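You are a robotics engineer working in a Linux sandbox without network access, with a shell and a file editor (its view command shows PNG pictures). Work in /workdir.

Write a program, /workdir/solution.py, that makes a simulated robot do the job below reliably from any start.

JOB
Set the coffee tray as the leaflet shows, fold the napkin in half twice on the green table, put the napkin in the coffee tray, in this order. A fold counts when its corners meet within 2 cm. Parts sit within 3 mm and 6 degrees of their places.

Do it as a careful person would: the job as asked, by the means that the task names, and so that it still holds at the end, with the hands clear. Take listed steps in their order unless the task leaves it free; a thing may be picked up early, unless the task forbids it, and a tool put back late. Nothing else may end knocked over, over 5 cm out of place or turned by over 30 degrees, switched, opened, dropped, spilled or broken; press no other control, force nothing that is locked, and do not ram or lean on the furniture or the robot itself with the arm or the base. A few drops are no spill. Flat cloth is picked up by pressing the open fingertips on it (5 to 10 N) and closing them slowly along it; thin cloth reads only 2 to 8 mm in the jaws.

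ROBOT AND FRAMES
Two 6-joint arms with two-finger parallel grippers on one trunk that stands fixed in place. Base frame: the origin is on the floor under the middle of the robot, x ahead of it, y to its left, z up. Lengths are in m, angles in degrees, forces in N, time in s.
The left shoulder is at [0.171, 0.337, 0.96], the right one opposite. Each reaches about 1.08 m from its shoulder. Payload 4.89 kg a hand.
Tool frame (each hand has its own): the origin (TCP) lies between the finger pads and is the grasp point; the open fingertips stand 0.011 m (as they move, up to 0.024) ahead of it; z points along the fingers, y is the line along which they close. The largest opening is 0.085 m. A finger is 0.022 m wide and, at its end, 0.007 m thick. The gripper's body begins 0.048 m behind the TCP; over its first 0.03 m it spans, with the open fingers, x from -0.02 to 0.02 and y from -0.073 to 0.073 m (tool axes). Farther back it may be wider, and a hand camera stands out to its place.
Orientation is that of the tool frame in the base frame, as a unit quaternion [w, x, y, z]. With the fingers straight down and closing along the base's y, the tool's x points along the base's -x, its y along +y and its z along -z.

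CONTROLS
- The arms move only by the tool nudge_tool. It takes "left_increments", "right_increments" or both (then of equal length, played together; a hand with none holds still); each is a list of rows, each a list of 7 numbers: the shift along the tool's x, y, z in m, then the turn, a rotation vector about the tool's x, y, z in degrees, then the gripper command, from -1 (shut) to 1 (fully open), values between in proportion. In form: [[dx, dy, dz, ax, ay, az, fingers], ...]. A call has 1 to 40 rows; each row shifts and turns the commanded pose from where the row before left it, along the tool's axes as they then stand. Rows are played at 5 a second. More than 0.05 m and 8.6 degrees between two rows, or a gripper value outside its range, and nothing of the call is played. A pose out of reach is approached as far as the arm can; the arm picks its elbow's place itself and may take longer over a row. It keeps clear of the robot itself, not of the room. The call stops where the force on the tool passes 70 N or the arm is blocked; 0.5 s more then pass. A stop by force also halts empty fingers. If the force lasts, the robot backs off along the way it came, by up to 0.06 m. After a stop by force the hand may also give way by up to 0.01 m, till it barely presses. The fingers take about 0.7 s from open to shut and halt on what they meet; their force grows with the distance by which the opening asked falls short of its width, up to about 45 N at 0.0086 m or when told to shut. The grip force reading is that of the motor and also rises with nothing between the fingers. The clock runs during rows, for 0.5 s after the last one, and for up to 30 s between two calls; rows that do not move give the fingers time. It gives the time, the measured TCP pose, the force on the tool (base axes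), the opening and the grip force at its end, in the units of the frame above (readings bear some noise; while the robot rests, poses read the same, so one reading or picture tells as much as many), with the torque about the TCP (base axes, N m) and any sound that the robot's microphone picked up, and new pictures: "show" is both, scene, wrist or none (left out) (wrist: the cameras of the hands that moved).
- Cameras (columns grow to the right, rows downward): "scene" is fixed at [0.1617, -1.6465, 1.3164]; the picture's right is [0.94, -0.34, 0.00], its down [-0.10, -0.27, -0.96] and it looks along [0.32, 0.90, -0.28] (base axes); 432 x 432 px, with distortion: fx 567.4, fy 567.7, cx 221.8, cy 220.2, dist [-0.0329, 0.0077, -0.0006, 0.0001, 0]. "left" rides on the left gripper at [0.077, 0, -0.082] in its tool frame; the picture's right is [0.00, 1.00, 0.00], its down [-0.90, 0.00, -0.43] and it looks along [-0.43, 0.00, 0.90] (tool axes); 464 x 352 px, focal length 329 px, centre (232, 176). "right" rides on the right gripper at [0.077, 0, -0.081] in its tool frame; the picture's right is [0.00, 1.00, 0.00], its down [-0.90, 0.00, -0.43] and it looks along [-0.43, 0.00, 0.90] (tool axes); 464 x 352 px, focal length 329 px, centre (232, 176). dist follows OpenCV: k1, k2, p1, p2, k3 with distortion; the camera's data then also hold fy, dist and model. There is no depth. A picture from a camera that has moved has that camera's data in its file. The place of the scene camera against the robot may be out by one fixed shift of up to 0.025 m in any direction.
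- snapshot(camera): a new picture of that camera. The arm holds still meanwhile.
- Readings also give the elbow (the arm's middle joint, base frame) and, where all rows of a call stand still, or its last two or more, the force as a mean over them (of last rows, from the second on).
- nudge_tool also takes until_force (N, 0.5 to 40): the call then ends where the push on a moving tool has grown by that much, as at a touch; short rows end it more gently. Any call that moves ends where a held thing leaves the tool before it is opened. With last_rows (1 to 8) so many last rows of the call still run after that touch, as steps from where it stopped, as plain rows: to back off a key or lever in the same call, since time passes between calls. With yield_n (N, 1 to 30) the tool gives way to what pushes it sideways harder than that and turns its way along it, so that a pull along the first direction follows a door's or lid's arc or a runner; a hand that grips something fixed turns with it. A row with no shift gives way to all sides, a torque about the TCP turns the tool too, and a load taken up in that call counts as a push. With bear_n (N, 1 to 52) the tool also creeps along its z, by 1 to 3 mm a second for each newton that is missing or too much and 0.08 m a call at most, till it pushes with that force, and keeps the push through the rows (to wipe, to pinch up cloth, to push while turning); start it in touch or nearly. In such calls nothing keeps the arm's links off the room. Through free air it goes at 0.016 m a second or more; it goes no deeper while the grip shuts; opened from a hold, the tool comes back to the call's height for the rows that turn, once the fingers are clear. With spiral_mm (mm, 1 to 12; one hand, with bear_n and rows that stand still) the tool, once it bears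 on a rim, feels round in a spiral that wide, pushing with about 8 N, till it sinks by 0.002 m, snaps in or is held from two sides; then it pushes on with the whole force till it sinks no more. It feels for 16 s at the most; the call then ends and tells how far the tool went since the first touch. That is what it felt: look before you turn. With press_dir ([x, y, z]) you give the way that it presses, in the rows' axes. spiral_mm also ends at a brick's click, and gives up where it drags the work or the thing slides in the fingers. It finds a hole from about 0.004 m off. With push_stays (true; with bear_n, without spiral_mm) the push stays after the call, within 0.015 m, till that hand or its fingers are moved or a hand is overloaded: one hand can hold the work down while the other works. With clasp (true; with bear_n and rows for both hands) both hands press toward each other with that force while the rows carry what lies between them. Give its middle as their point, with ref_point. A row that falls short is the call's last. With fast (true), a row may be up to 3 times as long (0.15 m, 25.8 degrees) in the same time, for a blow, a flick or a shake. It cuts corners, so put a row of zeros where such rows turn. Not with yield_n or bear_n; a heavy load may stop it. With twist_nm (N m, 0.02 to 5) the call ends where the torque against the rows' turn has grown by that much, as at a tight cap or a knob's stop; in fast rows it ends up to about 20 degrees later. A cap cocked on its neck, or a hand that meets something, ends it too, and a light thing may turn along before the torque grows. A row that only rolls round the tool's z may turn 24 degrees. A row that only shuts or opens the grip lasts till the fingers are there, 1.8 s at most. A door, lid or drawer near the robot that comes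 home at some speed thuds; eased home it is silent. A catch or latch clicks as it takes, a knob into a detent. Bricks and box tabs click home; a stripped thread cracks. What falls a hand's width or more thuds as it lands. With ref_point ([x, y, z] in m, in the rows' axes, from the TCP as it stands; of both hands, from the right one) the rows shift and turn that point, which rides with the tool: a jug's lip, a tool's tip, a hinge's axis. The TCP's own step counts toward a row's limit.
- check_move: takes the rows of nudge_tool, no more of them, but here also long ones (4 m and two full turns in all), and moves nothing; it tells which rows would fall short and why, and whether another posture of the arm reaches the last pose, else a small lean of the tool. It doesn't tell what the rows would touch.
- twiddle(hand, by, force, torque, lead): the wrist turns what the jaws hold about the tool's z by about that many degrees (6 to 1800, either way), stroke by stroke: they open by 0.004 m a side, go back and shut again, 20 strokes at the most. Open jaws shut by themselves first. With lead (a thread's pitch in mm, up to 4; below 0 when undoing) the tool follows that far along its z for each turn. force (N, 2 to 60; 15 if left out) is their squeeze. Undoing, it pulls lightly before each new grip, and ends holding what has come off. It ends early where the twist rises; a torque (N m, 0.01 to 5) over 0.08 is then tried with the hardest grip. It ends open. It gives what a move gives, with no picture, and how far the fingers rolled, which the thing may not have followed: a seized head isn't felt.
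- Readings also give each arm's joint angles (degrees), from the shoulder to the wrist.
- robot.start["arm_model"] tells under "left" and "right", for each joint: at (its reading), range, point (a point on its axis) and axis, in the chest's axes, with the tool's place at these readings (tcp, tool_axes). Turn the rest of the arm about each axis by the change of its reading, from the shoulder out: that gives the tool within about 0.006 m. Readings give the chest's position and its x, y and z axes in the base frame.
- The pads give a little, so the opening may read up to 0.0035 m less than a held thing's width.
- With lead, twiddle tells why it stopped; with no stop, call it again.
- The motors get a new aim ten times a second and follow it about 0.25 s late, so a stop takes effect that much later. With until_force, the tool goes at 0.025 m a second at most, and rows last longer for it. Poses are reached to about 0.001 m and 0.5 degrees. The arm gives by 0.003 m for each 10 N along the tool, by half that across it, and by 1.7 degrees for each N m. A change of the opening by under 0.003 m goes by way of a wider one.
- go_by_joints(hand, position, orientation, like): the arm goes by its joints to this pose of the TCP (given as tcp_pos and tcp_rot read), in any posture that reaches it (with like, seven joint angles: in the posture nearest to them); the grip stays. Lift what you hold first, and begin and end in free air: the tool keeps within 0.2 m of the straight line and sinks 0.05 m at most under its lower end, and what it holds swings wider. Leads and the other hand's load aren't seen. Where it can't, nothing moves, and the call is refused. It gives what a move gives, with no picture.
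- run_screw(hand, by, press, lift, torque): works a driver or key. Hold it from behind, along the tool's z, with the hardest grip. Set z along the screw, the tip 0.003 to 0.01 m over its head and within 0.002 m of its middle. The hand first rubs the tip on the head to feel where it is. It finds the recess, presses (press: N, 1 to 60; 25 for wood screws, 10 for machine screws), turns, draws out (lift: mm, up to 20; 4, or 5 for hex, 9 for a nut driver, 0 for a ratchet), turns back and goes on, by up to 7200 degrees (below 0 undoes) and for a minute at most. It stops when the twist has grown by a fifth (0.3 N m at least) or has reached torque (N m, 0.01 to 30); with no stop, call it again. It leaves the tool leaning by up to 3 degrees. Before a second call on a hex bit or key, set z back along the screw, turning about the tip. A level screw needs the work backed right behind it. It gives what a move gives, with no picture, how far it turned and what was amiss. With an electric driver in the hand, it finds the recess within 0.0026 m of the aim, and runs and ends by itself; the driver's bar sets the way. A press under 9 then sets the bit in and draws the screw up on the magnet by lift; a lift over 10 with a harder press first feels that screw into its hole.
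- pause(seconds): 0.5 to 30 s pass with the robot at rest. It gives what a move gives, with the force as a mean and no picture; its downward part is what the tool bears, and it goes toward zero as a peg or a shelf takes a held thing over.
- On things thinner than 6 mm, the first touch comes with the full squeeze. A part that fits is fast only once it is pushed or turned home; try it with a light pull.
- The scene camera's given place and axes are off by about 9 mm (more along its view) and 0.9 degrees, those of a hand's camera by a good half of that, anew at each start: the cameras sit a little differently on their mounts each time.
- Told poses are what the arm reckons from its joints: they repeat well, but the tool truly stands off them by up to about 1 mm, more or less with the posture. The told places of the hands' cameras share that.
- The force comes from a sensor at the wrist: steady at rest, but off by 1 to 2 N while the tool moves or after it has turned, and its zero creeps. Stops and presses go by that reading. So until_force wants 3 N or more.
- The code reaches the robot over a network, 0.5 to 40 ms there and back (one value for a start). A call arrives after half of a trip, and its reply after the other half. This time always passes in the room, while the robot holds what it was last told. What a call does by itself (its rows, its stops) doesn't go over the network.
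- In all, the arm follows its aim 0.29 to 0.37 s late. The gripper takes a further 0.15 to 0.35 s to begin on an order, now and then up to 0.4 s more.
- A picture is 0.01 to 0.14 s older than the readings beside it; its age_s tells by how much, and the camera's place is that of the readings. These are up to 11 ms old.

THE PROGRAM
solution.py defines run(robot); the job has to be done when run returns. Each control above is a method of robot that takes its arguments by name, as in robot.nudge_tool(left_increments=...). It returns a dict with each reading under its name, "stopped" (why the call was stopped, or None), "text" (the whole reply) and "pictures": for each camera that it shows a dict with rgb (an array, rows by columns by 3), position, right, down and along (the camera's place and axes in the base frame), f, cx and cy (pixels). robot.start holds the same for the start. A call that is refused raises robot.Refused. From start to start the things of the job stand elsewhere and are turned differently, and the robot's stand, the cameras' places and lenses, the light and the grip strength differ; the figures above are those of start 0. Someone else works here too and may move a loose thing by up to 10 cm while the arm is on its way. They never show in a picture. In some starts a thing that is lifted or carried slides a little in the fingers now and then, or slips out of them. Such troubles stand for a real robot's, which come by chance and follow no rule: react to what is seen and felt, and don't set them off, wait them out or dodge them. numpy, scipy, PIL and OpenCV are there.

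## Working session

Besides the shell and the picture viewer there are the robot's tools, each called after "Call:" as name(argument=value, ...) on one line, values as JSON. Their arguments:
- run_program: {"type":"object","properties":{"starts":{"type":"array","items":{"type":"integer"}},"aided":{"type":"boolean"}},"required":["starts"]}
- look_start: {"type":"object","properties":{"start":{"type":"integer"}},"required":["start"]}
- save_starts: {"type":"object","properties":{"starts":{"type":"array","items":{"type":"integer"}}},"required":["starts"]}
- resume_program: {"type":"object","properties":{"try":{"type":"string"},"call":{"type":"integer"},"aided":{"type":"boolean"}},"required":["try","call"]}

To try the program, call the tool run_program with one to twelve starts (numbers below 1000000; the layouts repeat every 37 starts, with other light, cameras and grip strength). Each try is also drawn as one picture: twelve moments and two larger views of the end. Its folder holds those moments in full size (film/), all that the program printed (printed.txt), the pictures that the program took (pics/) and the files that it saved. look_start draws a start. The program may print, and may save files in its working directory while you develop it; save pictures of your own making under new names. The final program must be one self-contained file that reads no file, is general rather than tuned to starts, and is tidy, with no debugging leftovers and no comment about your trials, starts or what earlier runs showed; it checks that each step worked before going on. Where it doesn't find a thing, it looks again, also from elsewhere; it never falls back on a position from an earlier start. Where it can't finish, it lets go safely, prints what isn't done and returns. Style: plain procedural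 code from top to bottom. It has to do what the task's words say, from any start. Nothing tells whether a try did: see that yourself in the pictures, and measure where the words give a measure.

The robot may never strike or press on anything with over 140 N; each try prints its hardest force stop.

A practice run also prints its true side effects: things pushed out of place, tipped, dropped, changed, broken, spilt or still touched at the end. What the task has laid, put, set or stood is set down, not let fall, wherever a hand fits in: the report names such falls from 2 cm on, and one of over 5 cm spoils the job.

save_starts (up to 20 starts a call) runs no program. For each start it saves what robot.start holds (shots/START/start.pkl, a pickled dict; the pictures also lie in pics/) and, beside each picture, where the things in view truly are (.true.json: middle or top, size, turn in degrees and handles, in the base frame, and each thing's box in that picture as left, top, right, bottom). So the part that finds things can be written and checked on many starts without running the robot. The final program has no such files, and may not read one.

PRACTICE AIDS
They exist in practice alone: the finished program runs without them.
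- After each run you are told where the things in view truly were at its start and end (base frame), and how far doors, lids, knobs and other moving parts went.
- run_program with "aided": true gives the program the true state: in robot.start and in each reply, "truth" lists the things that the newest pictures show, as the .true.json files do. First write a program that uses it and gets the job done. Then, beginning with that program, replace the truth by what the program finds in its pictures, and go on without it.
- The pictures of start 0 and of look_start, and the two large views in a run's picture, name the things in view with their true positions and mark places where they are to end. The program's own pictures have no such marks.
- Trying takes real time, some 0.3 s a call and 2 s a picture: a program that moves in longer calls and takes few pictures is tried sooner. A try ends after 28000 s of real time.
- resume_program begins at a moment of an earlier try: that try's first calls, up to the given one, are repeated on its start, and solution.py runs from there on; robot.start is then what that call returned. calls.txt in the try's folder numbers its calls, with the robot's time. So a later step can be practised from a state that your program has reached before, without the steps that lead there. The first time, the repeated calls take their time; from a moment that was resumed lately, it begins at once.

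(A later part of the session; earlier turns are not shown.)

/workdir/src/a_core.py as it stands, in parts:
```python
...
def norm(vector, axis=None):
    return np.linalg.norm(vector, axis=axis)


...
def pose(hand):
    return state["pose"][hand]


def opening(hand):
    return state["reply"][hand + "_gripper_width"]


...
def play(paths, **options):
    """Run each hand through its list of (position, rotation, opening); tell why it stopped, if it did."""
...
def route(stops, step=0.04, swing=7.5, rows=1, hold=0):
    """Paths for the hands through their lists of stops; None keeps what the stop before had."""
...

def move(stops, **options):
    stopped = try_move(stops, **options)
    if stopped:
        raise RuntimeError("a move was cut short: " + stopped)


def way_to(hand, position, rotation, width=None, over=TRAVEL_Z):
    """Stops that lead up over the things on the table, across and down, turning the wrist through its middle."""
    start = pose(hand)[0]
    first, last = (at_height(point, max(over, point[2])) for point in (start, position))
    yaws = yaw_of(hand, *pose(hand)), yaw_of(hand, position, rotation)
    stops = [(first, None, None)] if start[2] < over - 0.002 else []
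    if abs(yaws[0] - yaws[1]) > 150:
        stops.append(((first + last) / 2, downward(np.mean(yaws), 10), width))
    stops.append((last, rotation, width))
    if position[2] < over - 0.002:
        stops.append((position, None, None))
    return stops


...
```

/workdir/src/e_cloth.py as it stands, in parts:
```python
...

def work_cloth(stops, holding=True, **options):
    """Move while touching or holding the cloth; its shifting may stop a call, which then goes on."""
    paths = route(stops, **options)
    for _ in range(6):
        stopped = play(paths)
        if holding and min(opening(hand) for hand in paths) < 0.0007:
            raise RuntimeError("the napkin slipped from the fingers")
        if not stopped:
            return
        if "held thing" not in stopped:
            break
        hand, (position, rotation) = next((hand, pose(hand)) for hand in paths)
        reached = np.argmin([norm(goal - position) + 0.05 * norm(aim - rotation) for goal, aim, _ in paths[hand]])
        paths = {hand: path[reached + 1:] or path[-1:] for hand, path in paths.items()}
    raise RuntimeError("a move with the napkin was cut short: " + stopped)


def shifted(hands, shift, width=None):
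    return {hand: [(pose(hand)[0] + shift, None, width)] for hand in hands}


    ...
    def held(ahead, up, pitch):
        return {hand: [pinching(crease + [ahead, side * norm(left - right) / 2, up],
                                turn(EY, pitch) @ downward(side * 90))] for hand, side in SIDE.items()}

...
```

View /workdir/runs/055_start173/film.png

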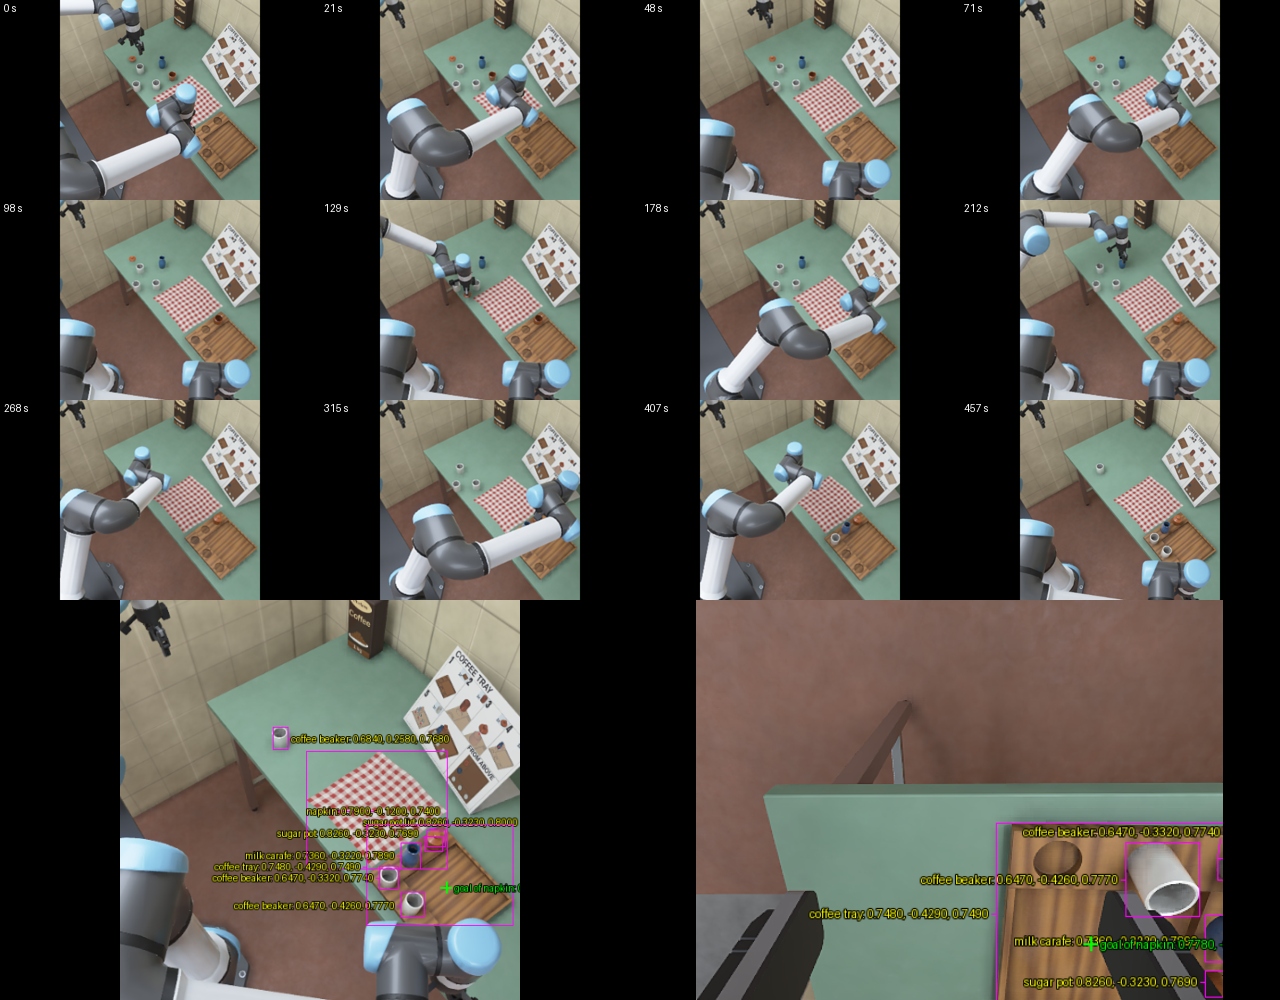

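```bash
cd /workdir; python - <<'E'
import cv2,numpy as np
ns=['169','174','177','179','187','192','194','200','202','204','212','217','219','225','231','234','239','241','243','251']
ims=[]
for n in ns:
    im=cv2.imread(f'runs/055_start173/pics/{n}_right.png'); cv2.putText(im,n,(3,22),0,.8,(0,255,255),2); ims.append(cv2.resize(im,None,fx=.8,fy=.8,interpolation=cv2.INTER_AREA))
cv2.imwrite('dev/m.png',np.vstack([np.hstack(ims[i:i+5]) for i in range(0,20,5)]))
E
sed -n 125,180p runs/055_start173/calls.txt | tr '\n' ';'
```

```text
125 252.6 s nudge_tool;126 257.3 s nudge_tool;127 257.4 s snapshot;128 259.6 s nudge_tool;129 263.2 s nudge_tool;130 265.7 s nudge_tool;131 267.8 s nudge_tool;132 267.9 s snapshot;133 273.9 s nudge_tool;134 276.3 s nudge_tool;135 277.8 s nudge_tool;136 279.3 s nudge_tool;137 280.8 s nudge_tool;138 280.8 s snapshot;139 282.9 s nudge_tool;140 282.9 s snapshot;141 284.5 s nudge_tool;142 288.2 s nudge_tool;143 291.5 s nudge_tool;144 293.5 s nudge_tool;145 293.5 s snapshot;146 299.0 s nudge_tool;147 299.0 s snapshot;148 302.7 s nudge_tool;149 302.7 s snapshot;150 305.0 s nudge_tool;151 308.7 s nudge_tool;152 311.2 s nudge_tool;153 312.6 s nudge_tool;154 313.7 s nudge_tool;155 315.4 s nudge_tool;156 315.4 s snapshot;157 317.3 s nudge_tool;158 320.2 s nudge_tool;159 321.5 s nudge_tool;160 323.2 s nudge_tool;161 323.2 s snapshot;162 327.5 s nudge_tool;163 327.5 s snapshot;164 328.9 s nudge_tool;165 332.6 s nudge_tool;166 335.7 s nudge_tool;167 337.5 s nudge_tool;168 337.6 s snapshot;169 343.6 s nudge_tool;170 343.7 s snapshot;171 345.8 s nudge_tool;172 345.8 s snapshot;173 348.1 s nudge_tool;174 365.5 s nudge_tool;175 368.4 s nudge_tool;176 369.9 s nudge_tool;177 370.9 s nudge_tool;178 372.6 s nudge_tool;179 372.6 s snapshot;180 374.8 s nudge_tool;
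```

View /workdir/dev/m.png

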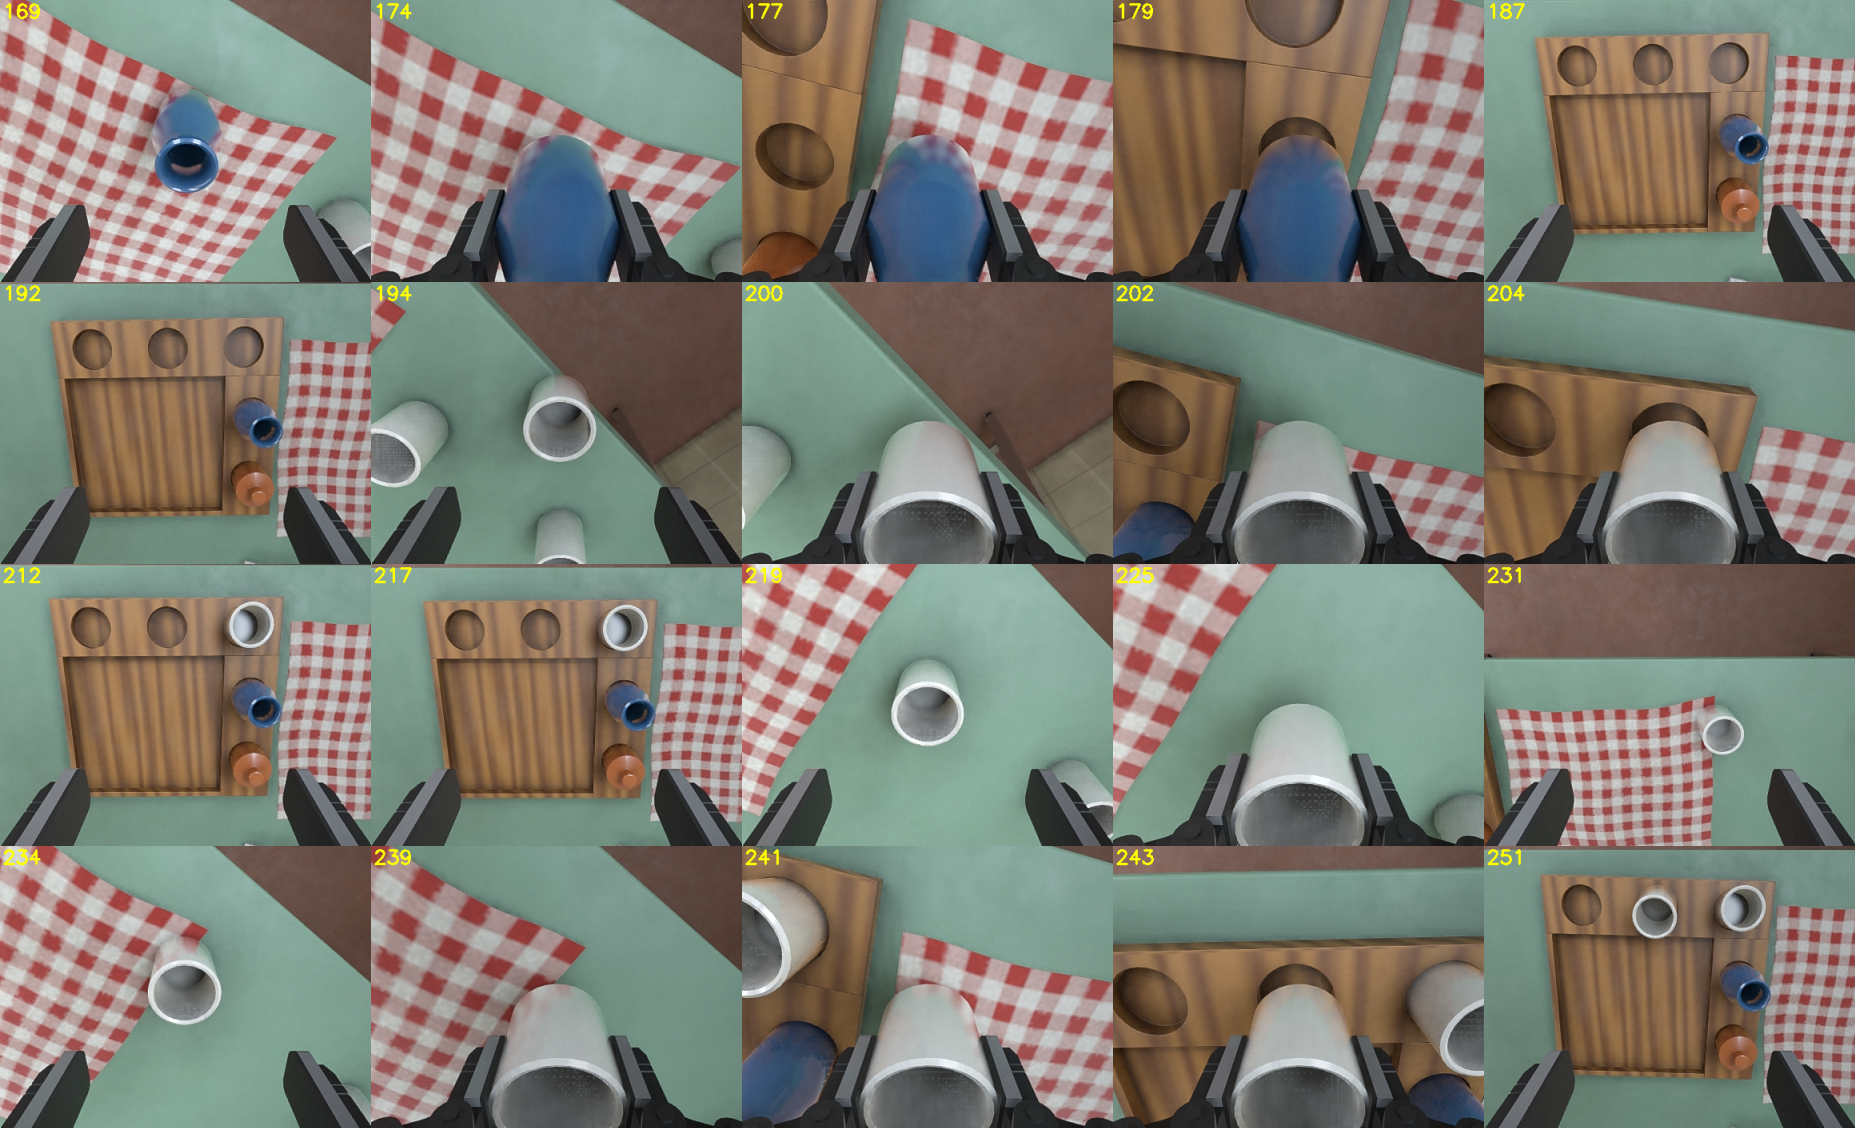

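```bash
cd /workdir; cat > dev/t52.py <<'E'
import glob,re,numpy as np
A=np.array; rows=[]
for r in sorted(glob.glob('runs/0[2-5]*_start*')):
    try: L=open(r+'/log.txt').read().splitlines()
    except: continue
    tray=None; found=None; held=None
    for i,l in enumerate(L):
        if l.startswith('tray') or l.startswith('survey'): tray=A([float(x) for x in re.search(r'\[([^]]*)\]',l).group(1).split()])
        m=re.match(r'RES found right (.*?) \[.*plan \[(.*?)\] err \[(.*?)\]',l)
        if m: found=(m.group(1),[float(x) for x in m.group(2).split()],eval('['+m.group(3)+']'))
        m=re.match(r'RES    carried (\S+) #\d+ w \S+ \(\[(.*?)\]',l)
        if m: held=(float(m.group(1)),eval('['+m.group(2)+']'))
        m=re.match(r'RES insert (.*?) (-?[\d.]+) ',l)
        if m and found and held and tray is not None:
            e=[k for k in L[i:i+40] if k.startswith('RES end')]
            prev=[k for k in L[:i] if k.startswith('RES end')]
            if not prev: continue
            m2=re.search(r'\) \[(.*?)\] (-?[\d.]+)$',prev[-1])
            if not m2: continue
            tt=A(eval('['+m2.group(1)+']'))
            h=np.radians(found[1][1]); ep=A(found[2])@[np.cos(h),np.sin(h)]
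            rows.append((r[5:],found[0],found[1][2],ep,*((tray[:2]-tt[:2])*1000),held[0],held[1][0],float(m.group(2))))
print(len(rows))
for kind in('lid','carafe','beaker'):
  for tilt in(0,7,14,21):
    R=A([x[3:] for x in rows if x[1]==kind and x[2]==tilt and x[6]==0])
    if len(R): print(kind,tilt,len(R),'ep,etx,ety,slide,heldx,short',R.mean(0).round(1),R.std(0).round(1),'short>2:',(R[:,-1]>2).sum())
for x in rows:
    if x[-1]>2: print(x[:3],np.round(x[3:],1))
E
python dev/t52.py; grep -c . runs/055_start164/calls.txt; python - <<'E'
import glob
for r in sorted(glob.glob('/workdir/runs/05[05]_start*')):
    T=[(float(l.split()[1]),l.split()[3]) for l in open(r+'/calls.txt') if l[0].isdigit()]
    d=[(i,round(T[i][0]-T[i-1][0],1)) for i in range(1,len(T)) if T[i][1]=='nudge_tool']
    # a spiral call follows snapshot + insert
    sp=[x for i,x in d if i>3 and T[i-2][1]=='snapshot' and T[i-4][1]=='snapshot' and T[i-1][1]=='nudge_tool' and T[i+1][1]==T[i+2][1]==T[i+3][1]==T[i+4][1]=='nudge_tool' and T[min(i+5,len(T)-1)][1]=='snapshot' and i<len(T)-90]
    print(r[-12:],sp)
E
```

```text
103
lid 0 15 ep,etx,ety,slide,heldx,short [-0.2 -0.7 -0.   0.  -0.3  2.6] [1.  1.2 1.3 0.  1.4 3.1] short>2: 7
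lid 7 1 ep,etx,ety,slide,heldx,short [ 0.4  0.7  0.   0.   0.9 -0.1] [0. 0. 0. 0. 0. 0.] short>2: 0
lid 14 1 ep,etx,ety,slide,heldx,short [ 0.4  0.1  3.6  0.   2.8 -2. ] [0. 0. 0. 0. 0. 0.] short>2: 0
lid 21 1 ep,etx,ety,slide,heldx,short [-1.3 -1.7  0.8  0.   2.9 -0.2] [0. 0. 0. 0. 0. 0.] short>2: 0
carafe 0 15 ep,etx,ety,slide,heldx,short [ 0.2 -0.  -0.2  0.   0.1  3.8] [1.4 1.4 1.2 0.  1.4 3.9] short>2: 8
carafe 7 3 ep,etx,ety,slide,heldx,short [1.7 0.4 2.3 0.  0.6 2. ] [0.9 0.2 1.5 0.  0.7 2.9] short>2: 1
carafe 14 1 ep,etx,ety,slide,heldx,short [-1.1 -1.4  1.2  0.  -1.4  5.3] [0. 0. 0. 0. 0. 0.] short>2: 1
carafe 21 2 ep,etx,ety,slide,heldx,short [-1.  -0.8 -0.6  0.  -2.   3.4] [0.8 0.8 1.3 0.  0.2 3.6] short>2: 1
beaker 0 40 ep,etx,ety,slide,heldx,short [-0.3 -0.1 -0.1  0.  -0.4  3. ] [1.1 1.1 1.3 0.  1.3 4.4] short>2: 16
beaker 7 9 ep,etx,ety,slide,heldx,short [1.4 1.  0.6 0.  2.8 4.3] [1.4 1.4 2.  0.  1.8 4.1] short>2: 4
beaker 14 4 ep,etx,ety,slide,heldx,short [ 0.4  0.  -0.4  0.   3.4  3.7] [1.1 0.8 1.4 0.  1.2 3.4] short>2: 2
beaker 21 2 ep,etx,ety,slide,heldx,short [ 0.1  0.2 -0.9  0.   4.5  0.2] [0.8 1.1 0.  0.  0.4 0.2] short>2: 0
('024_start0', 'lid', 0.0) [ 0.  -1.9  0.2  0.  -0.2  3.5]
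('024_start0', 'carafe', 0.0) [ 0.  -2.   0.4  0.  -0.3  6.8]
('024_start22', 'lid', 0.0) [ 0.   1.  -0.2  0.  -0.3  5.3]
('024_start22', 'beaker', 0.0) [ 0.   1.   0.6  0.  -0.  10.6]
('024_start22', 'beaker', 0.0) [ 0.   1.2 -0.2  0.  -0.3  7.1]
('024_start4', 'lid', 0.0) [ 0.  -2.4  1.6  0.   1.1  6.5]
('024_start9', 'beaker', 0.0) [ 0.  -0.7  1.1  0.   0.7 14.9]
('024_start9', 'beaker', 0.0) [ 0.  -1.8  1.8  0.   0.8  5.4]
('029_start0', 'lid', 0.0) [ 0.6 -2.2  0.5  0.   1.2  6.5]
('029_start0', 'carafe', 0.0) [ 2.4 -2.2  0.5  0.   2.1 11.1]
('029_start16', 'carafe', 0.0) [1.1 1.1 1.  0.  1.2 6.9]
('029_start2', 'carafe', 0.0) [ 0.1  1.3 -1.9  0.   0.6  7.1]
('029_start2', 'beaker', 0.0) [ 0.7  1.1 -1.3  0.  -0.7  6.1]
('029_start3', 'lid', 0.0) [-1.  -0.1 -2.2  0.  -1.2  4.9]
('029_start3', 'carafe', 0.0) [-1.1 -0.1 -1.9  0.  -1.6  6.5]
('029_start3', 'beaker', 14.0) [-0.4  0.5 -1.5  0.   2.9  7.3]
('031_start1', 'beaker', 0.0) [-0.1 -1.   1.   0.  -1.   2.4]
('031_start1', 'beaker', 0.0) [-0.5 -1.4  1.1  0.  -0.9  6.5]
('031_start10', 'carafe', 0.0) [ 0.  -1.3  1.3  0.   0.2  6.7]
('031_start12', 'beaker', 7.0) [ 2.4  2.5 -0.6  0.   3.1  7.8]
('031_start14', 'carafe', 0.0) [-1.4 -0.9 -0.5  0.  -0.6  6.8]
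('031_start19', 'carafe', 14.0) [-1.1 -1.4  1.2  0.  -1.4  5.3]
('031_start19', 'beaker', 0.0) [-0.6 -0.6  1.3  5.5 -1.3  6.4]
('031_start24', 'lid', 0.0) [1.3 0.5 1.6 0.  2.4 6.8]
('031_start24', 'carafe', 0.0) [1.2 0.3 1.9 0.  0.9 6.7]
('031_start24', 'beaker', 0.0) [1.8 1.  1.4 0.  2.2 7.6]
('031_start24', 'beaker', 0.0) [ 1.9  0.7  1.5  0.   1.9 12. ]
('036_start12', 'beaker', 7.0) [ 2.7  3.  -0.3  0.   2.8  7.6]
('036_start12', 'beaker', 0.0) [ 1.9  2.9 -0.6  0.   2.5  2.4]
('036_start13', 'carafe', 7.0) [2.1 0.3 3.  0.  0.5 6.1]
('036_start13', 'beaker', 7.0) [2.3 0.5 3.6 0.  3.3 6.9]
('036_start13', 'beaker', 7.0) [ 2.4  0.1  3.   0.   4.4 12.2]
('036_start14', 'beaker', 0.0) [-1.2 -1.7 -1.5  0.  -1.6  8.2]
('036_start17', 'lid', 0.0) [-1.9 -0.7 -1.   0.  -2.9  6.6]
('036_start17', 'beaker', 0.0) [-0.6  0.1 -1.2  0.  -2.1  5.9]
('036_start21', 'beaker', 0.0) [-0.4  0.7  0.1  0.  -1.   7. ]
('036_start21', 'beaker', 0.0) [-0.5  0.3  0.   0.  -1.2  6.7]
('036_start25', 'carafe', 21.0) [-1.8  0.  -1.9  0.  -2.2  7. ]
('036_start25', 'beaker', 0.0) [-2.  -0.3 -2.7  0.  -2.   9. ]
('036_start25', 'beaker', 0.0) [-2.   0.2 -2.   0.  -1.8 12.2]
('053_start154', 'beaker', 14.0) [ 0.7 -1.1  0.9  0.   4.2  7. ]
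283
050_start149 [2.4, 1.6]
050_start150 [1.6, 2.6, 13.5, 2.2, 2.2]Traceback (most recent call last):
  File "<stdin>", line 6, in <module>
IndexError: list index out of range
```

```bash
cd /workdir; python - <<'E'
import re
p='src/a_core.py'; s=open(p).read()
a=s.index('def move(stops, **options):'); b=s.index('def way_to(')
s=s[:a]+'''def move(stops, **options):
    """Make a move in full; where it stops only because something has come away from the fingers, it goes on."""
    paths = route(stops, **options)
    for _ in range(6):
        stopped = play(paths)
        if not stopped:
            return
        if "held thing" not in stopped:
            break
        hand, (position, rotation) = next((hand, pose(hand)) for hand in paths)
        reached = np.argmin([norm(goal - position) + 0.05 * norm(aim - rotation) for goal, aim, _ in paths[hand]])
        paths = {hand: path[reached + 1:] or path[-1:] for hand, path in paths.items()}
    raise RuntimeError("a move was cut short: " + stopped)


'''+s[b:]
open(p,'w').write(s)
p='src/e_cloth.py'; s=open(p).read()
a=s.index('def work_cloth('); b=s.index('def shifted(')
s=s[:a]+'''def move_cloth(stops, **options):
    """Move with the napkin in the fingers, and see that they still hold it."""
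    move(stops, **options)
    if min(opening(hand) for hand in stops) < 0.0007:
        raise RuntimeError("the napkin slipped from the fingers")


'''+s[b:]
out=[]
for l in s.splitlines(True):
    if 'work_cloth(' in l:
        l=l.replace('work_cloth(','move(').replace(', False','') if ', False' in l else l.replace('work_cloth(','move_cloth(')
    out.append(l)
open(p,'w').write(''.join(out))
E
diff src_055/e_cloth.py src/e_cloth.py | grep '^>' ; grep -n "[^_]move(" src/*.py | grep -i "until\|bear"; python dev/build.py
python - <<'E'
import cv2,numpy as np,glob
ims=[]
for r in sorted(glob.glob('/workdir/runs/055_start*')):
    f=sorted(glob.glob(r+'/pics/*right.png'),key=lambda f:int(f.split('/')[-1].split('_')[0]))[-1]
    im=cv2.imread(f); cv2.putText(im,r[-3:],(3,22),0,.8,(0,255,255),2); ims.append(im)
cv2.imwrite('/workdir/dev/m.png',np.vstack([np.hstack(ims[i:i+4]) for i in range(0,12,4)]))
E
```

```text
> def move_cloth(stops, **options):
>     """Move with the napkin in the fingers, and see that they still hold it."""
>     move(stops, **options)
>     if min(opening(hand) for hand in stops) < 0.0007:
>         raise RuntimeError("the napkin slipped from the fingers")
>     move(shifted(hands, 0, width), rows=2, hold=2)
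>     move(shifted(hands, away), step=0.01)
>     move(shifted(hands, EZ * 0.09))
>     move({hand: [(touching, None, None)]}, step=0.02, hold=1)
>     move({hand: [(at_height(end, pose(hand)[0][2]), rotations[1], None)]}, step=0.01, swing=5, hold=2)
>     move(shifted([hand], EZ * 0.06), step=0.02)
>     move_cloth(shifted(SIDE, EZ * 0.12, 0), step=0.02)
>     move_cloth(held(0.18, 0.178, -10), step=0.02, swing=5, hold=4)
>     move_cloth(held(0.18, 0.153, -10), step=0.012, hold=2)
>     move_cloth(joined(held(0.17 * share, 0.128 * share, 15 * share - 25) for share in np.linspace(1, 0, 19)),
>     move(joined(map(lower_tip, backs, heights, widths)), hold=4)
>     move_cloth({hand: [tips(hand, *stop) for stop in rise] for hand in SIDE}, step=0.012, swing=5, hold=2)
>     move_cloth(arc, hold=2)
>     move_cloth({"right": [tips(start + [0.7 * free * (1 - np.cos(angle)), 0, (free + 0.02) * np.sin(angle)],
>     move_cloth(shifted(["right"], EZ * 0.11), step=0.025, hold=2)
>     move_cloth({"right": [over_recess(0.135, 0.24, 20)]}, step=0.025, swing=5, hold=3)
>     move_cloth({"right": [over_recess(0.135, free + 0.005, 20)]}, step=0.02, hold=2)
>     move_cloth({"right": [over_recess(*stop) for stop in sweep]}, step=0.009, hold=1)
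>     move(shifted(["right"], upper_side(rotation) * 0.008, 0.02), rows=3)
1514 lines
```

View /workdir/dev/m.png

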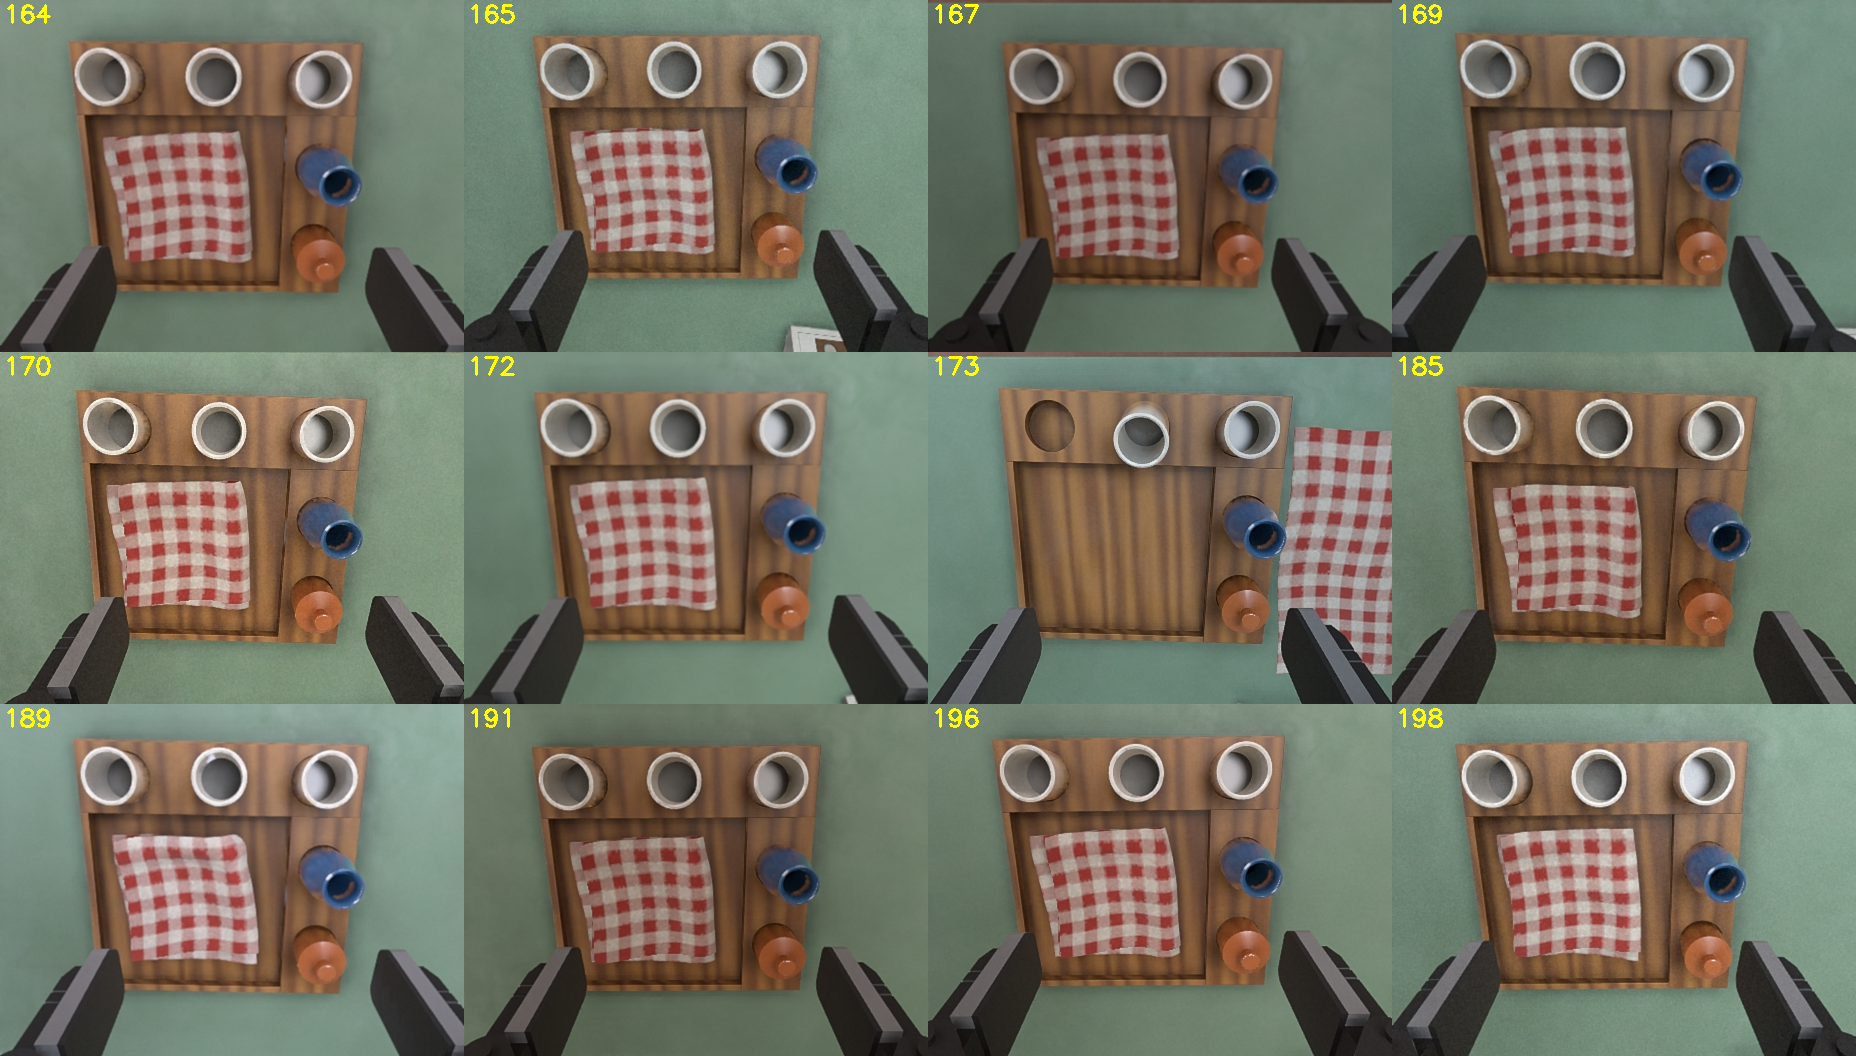

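```bash
cd /workdir; awk 'length>120' solution.py; grep -n "dbg\|DBG\|work_cloth" solution.py; cp solution.py dev/solution_056.py; rm -rf src_056; cp -r src src_056
```

```text
(no output)
```

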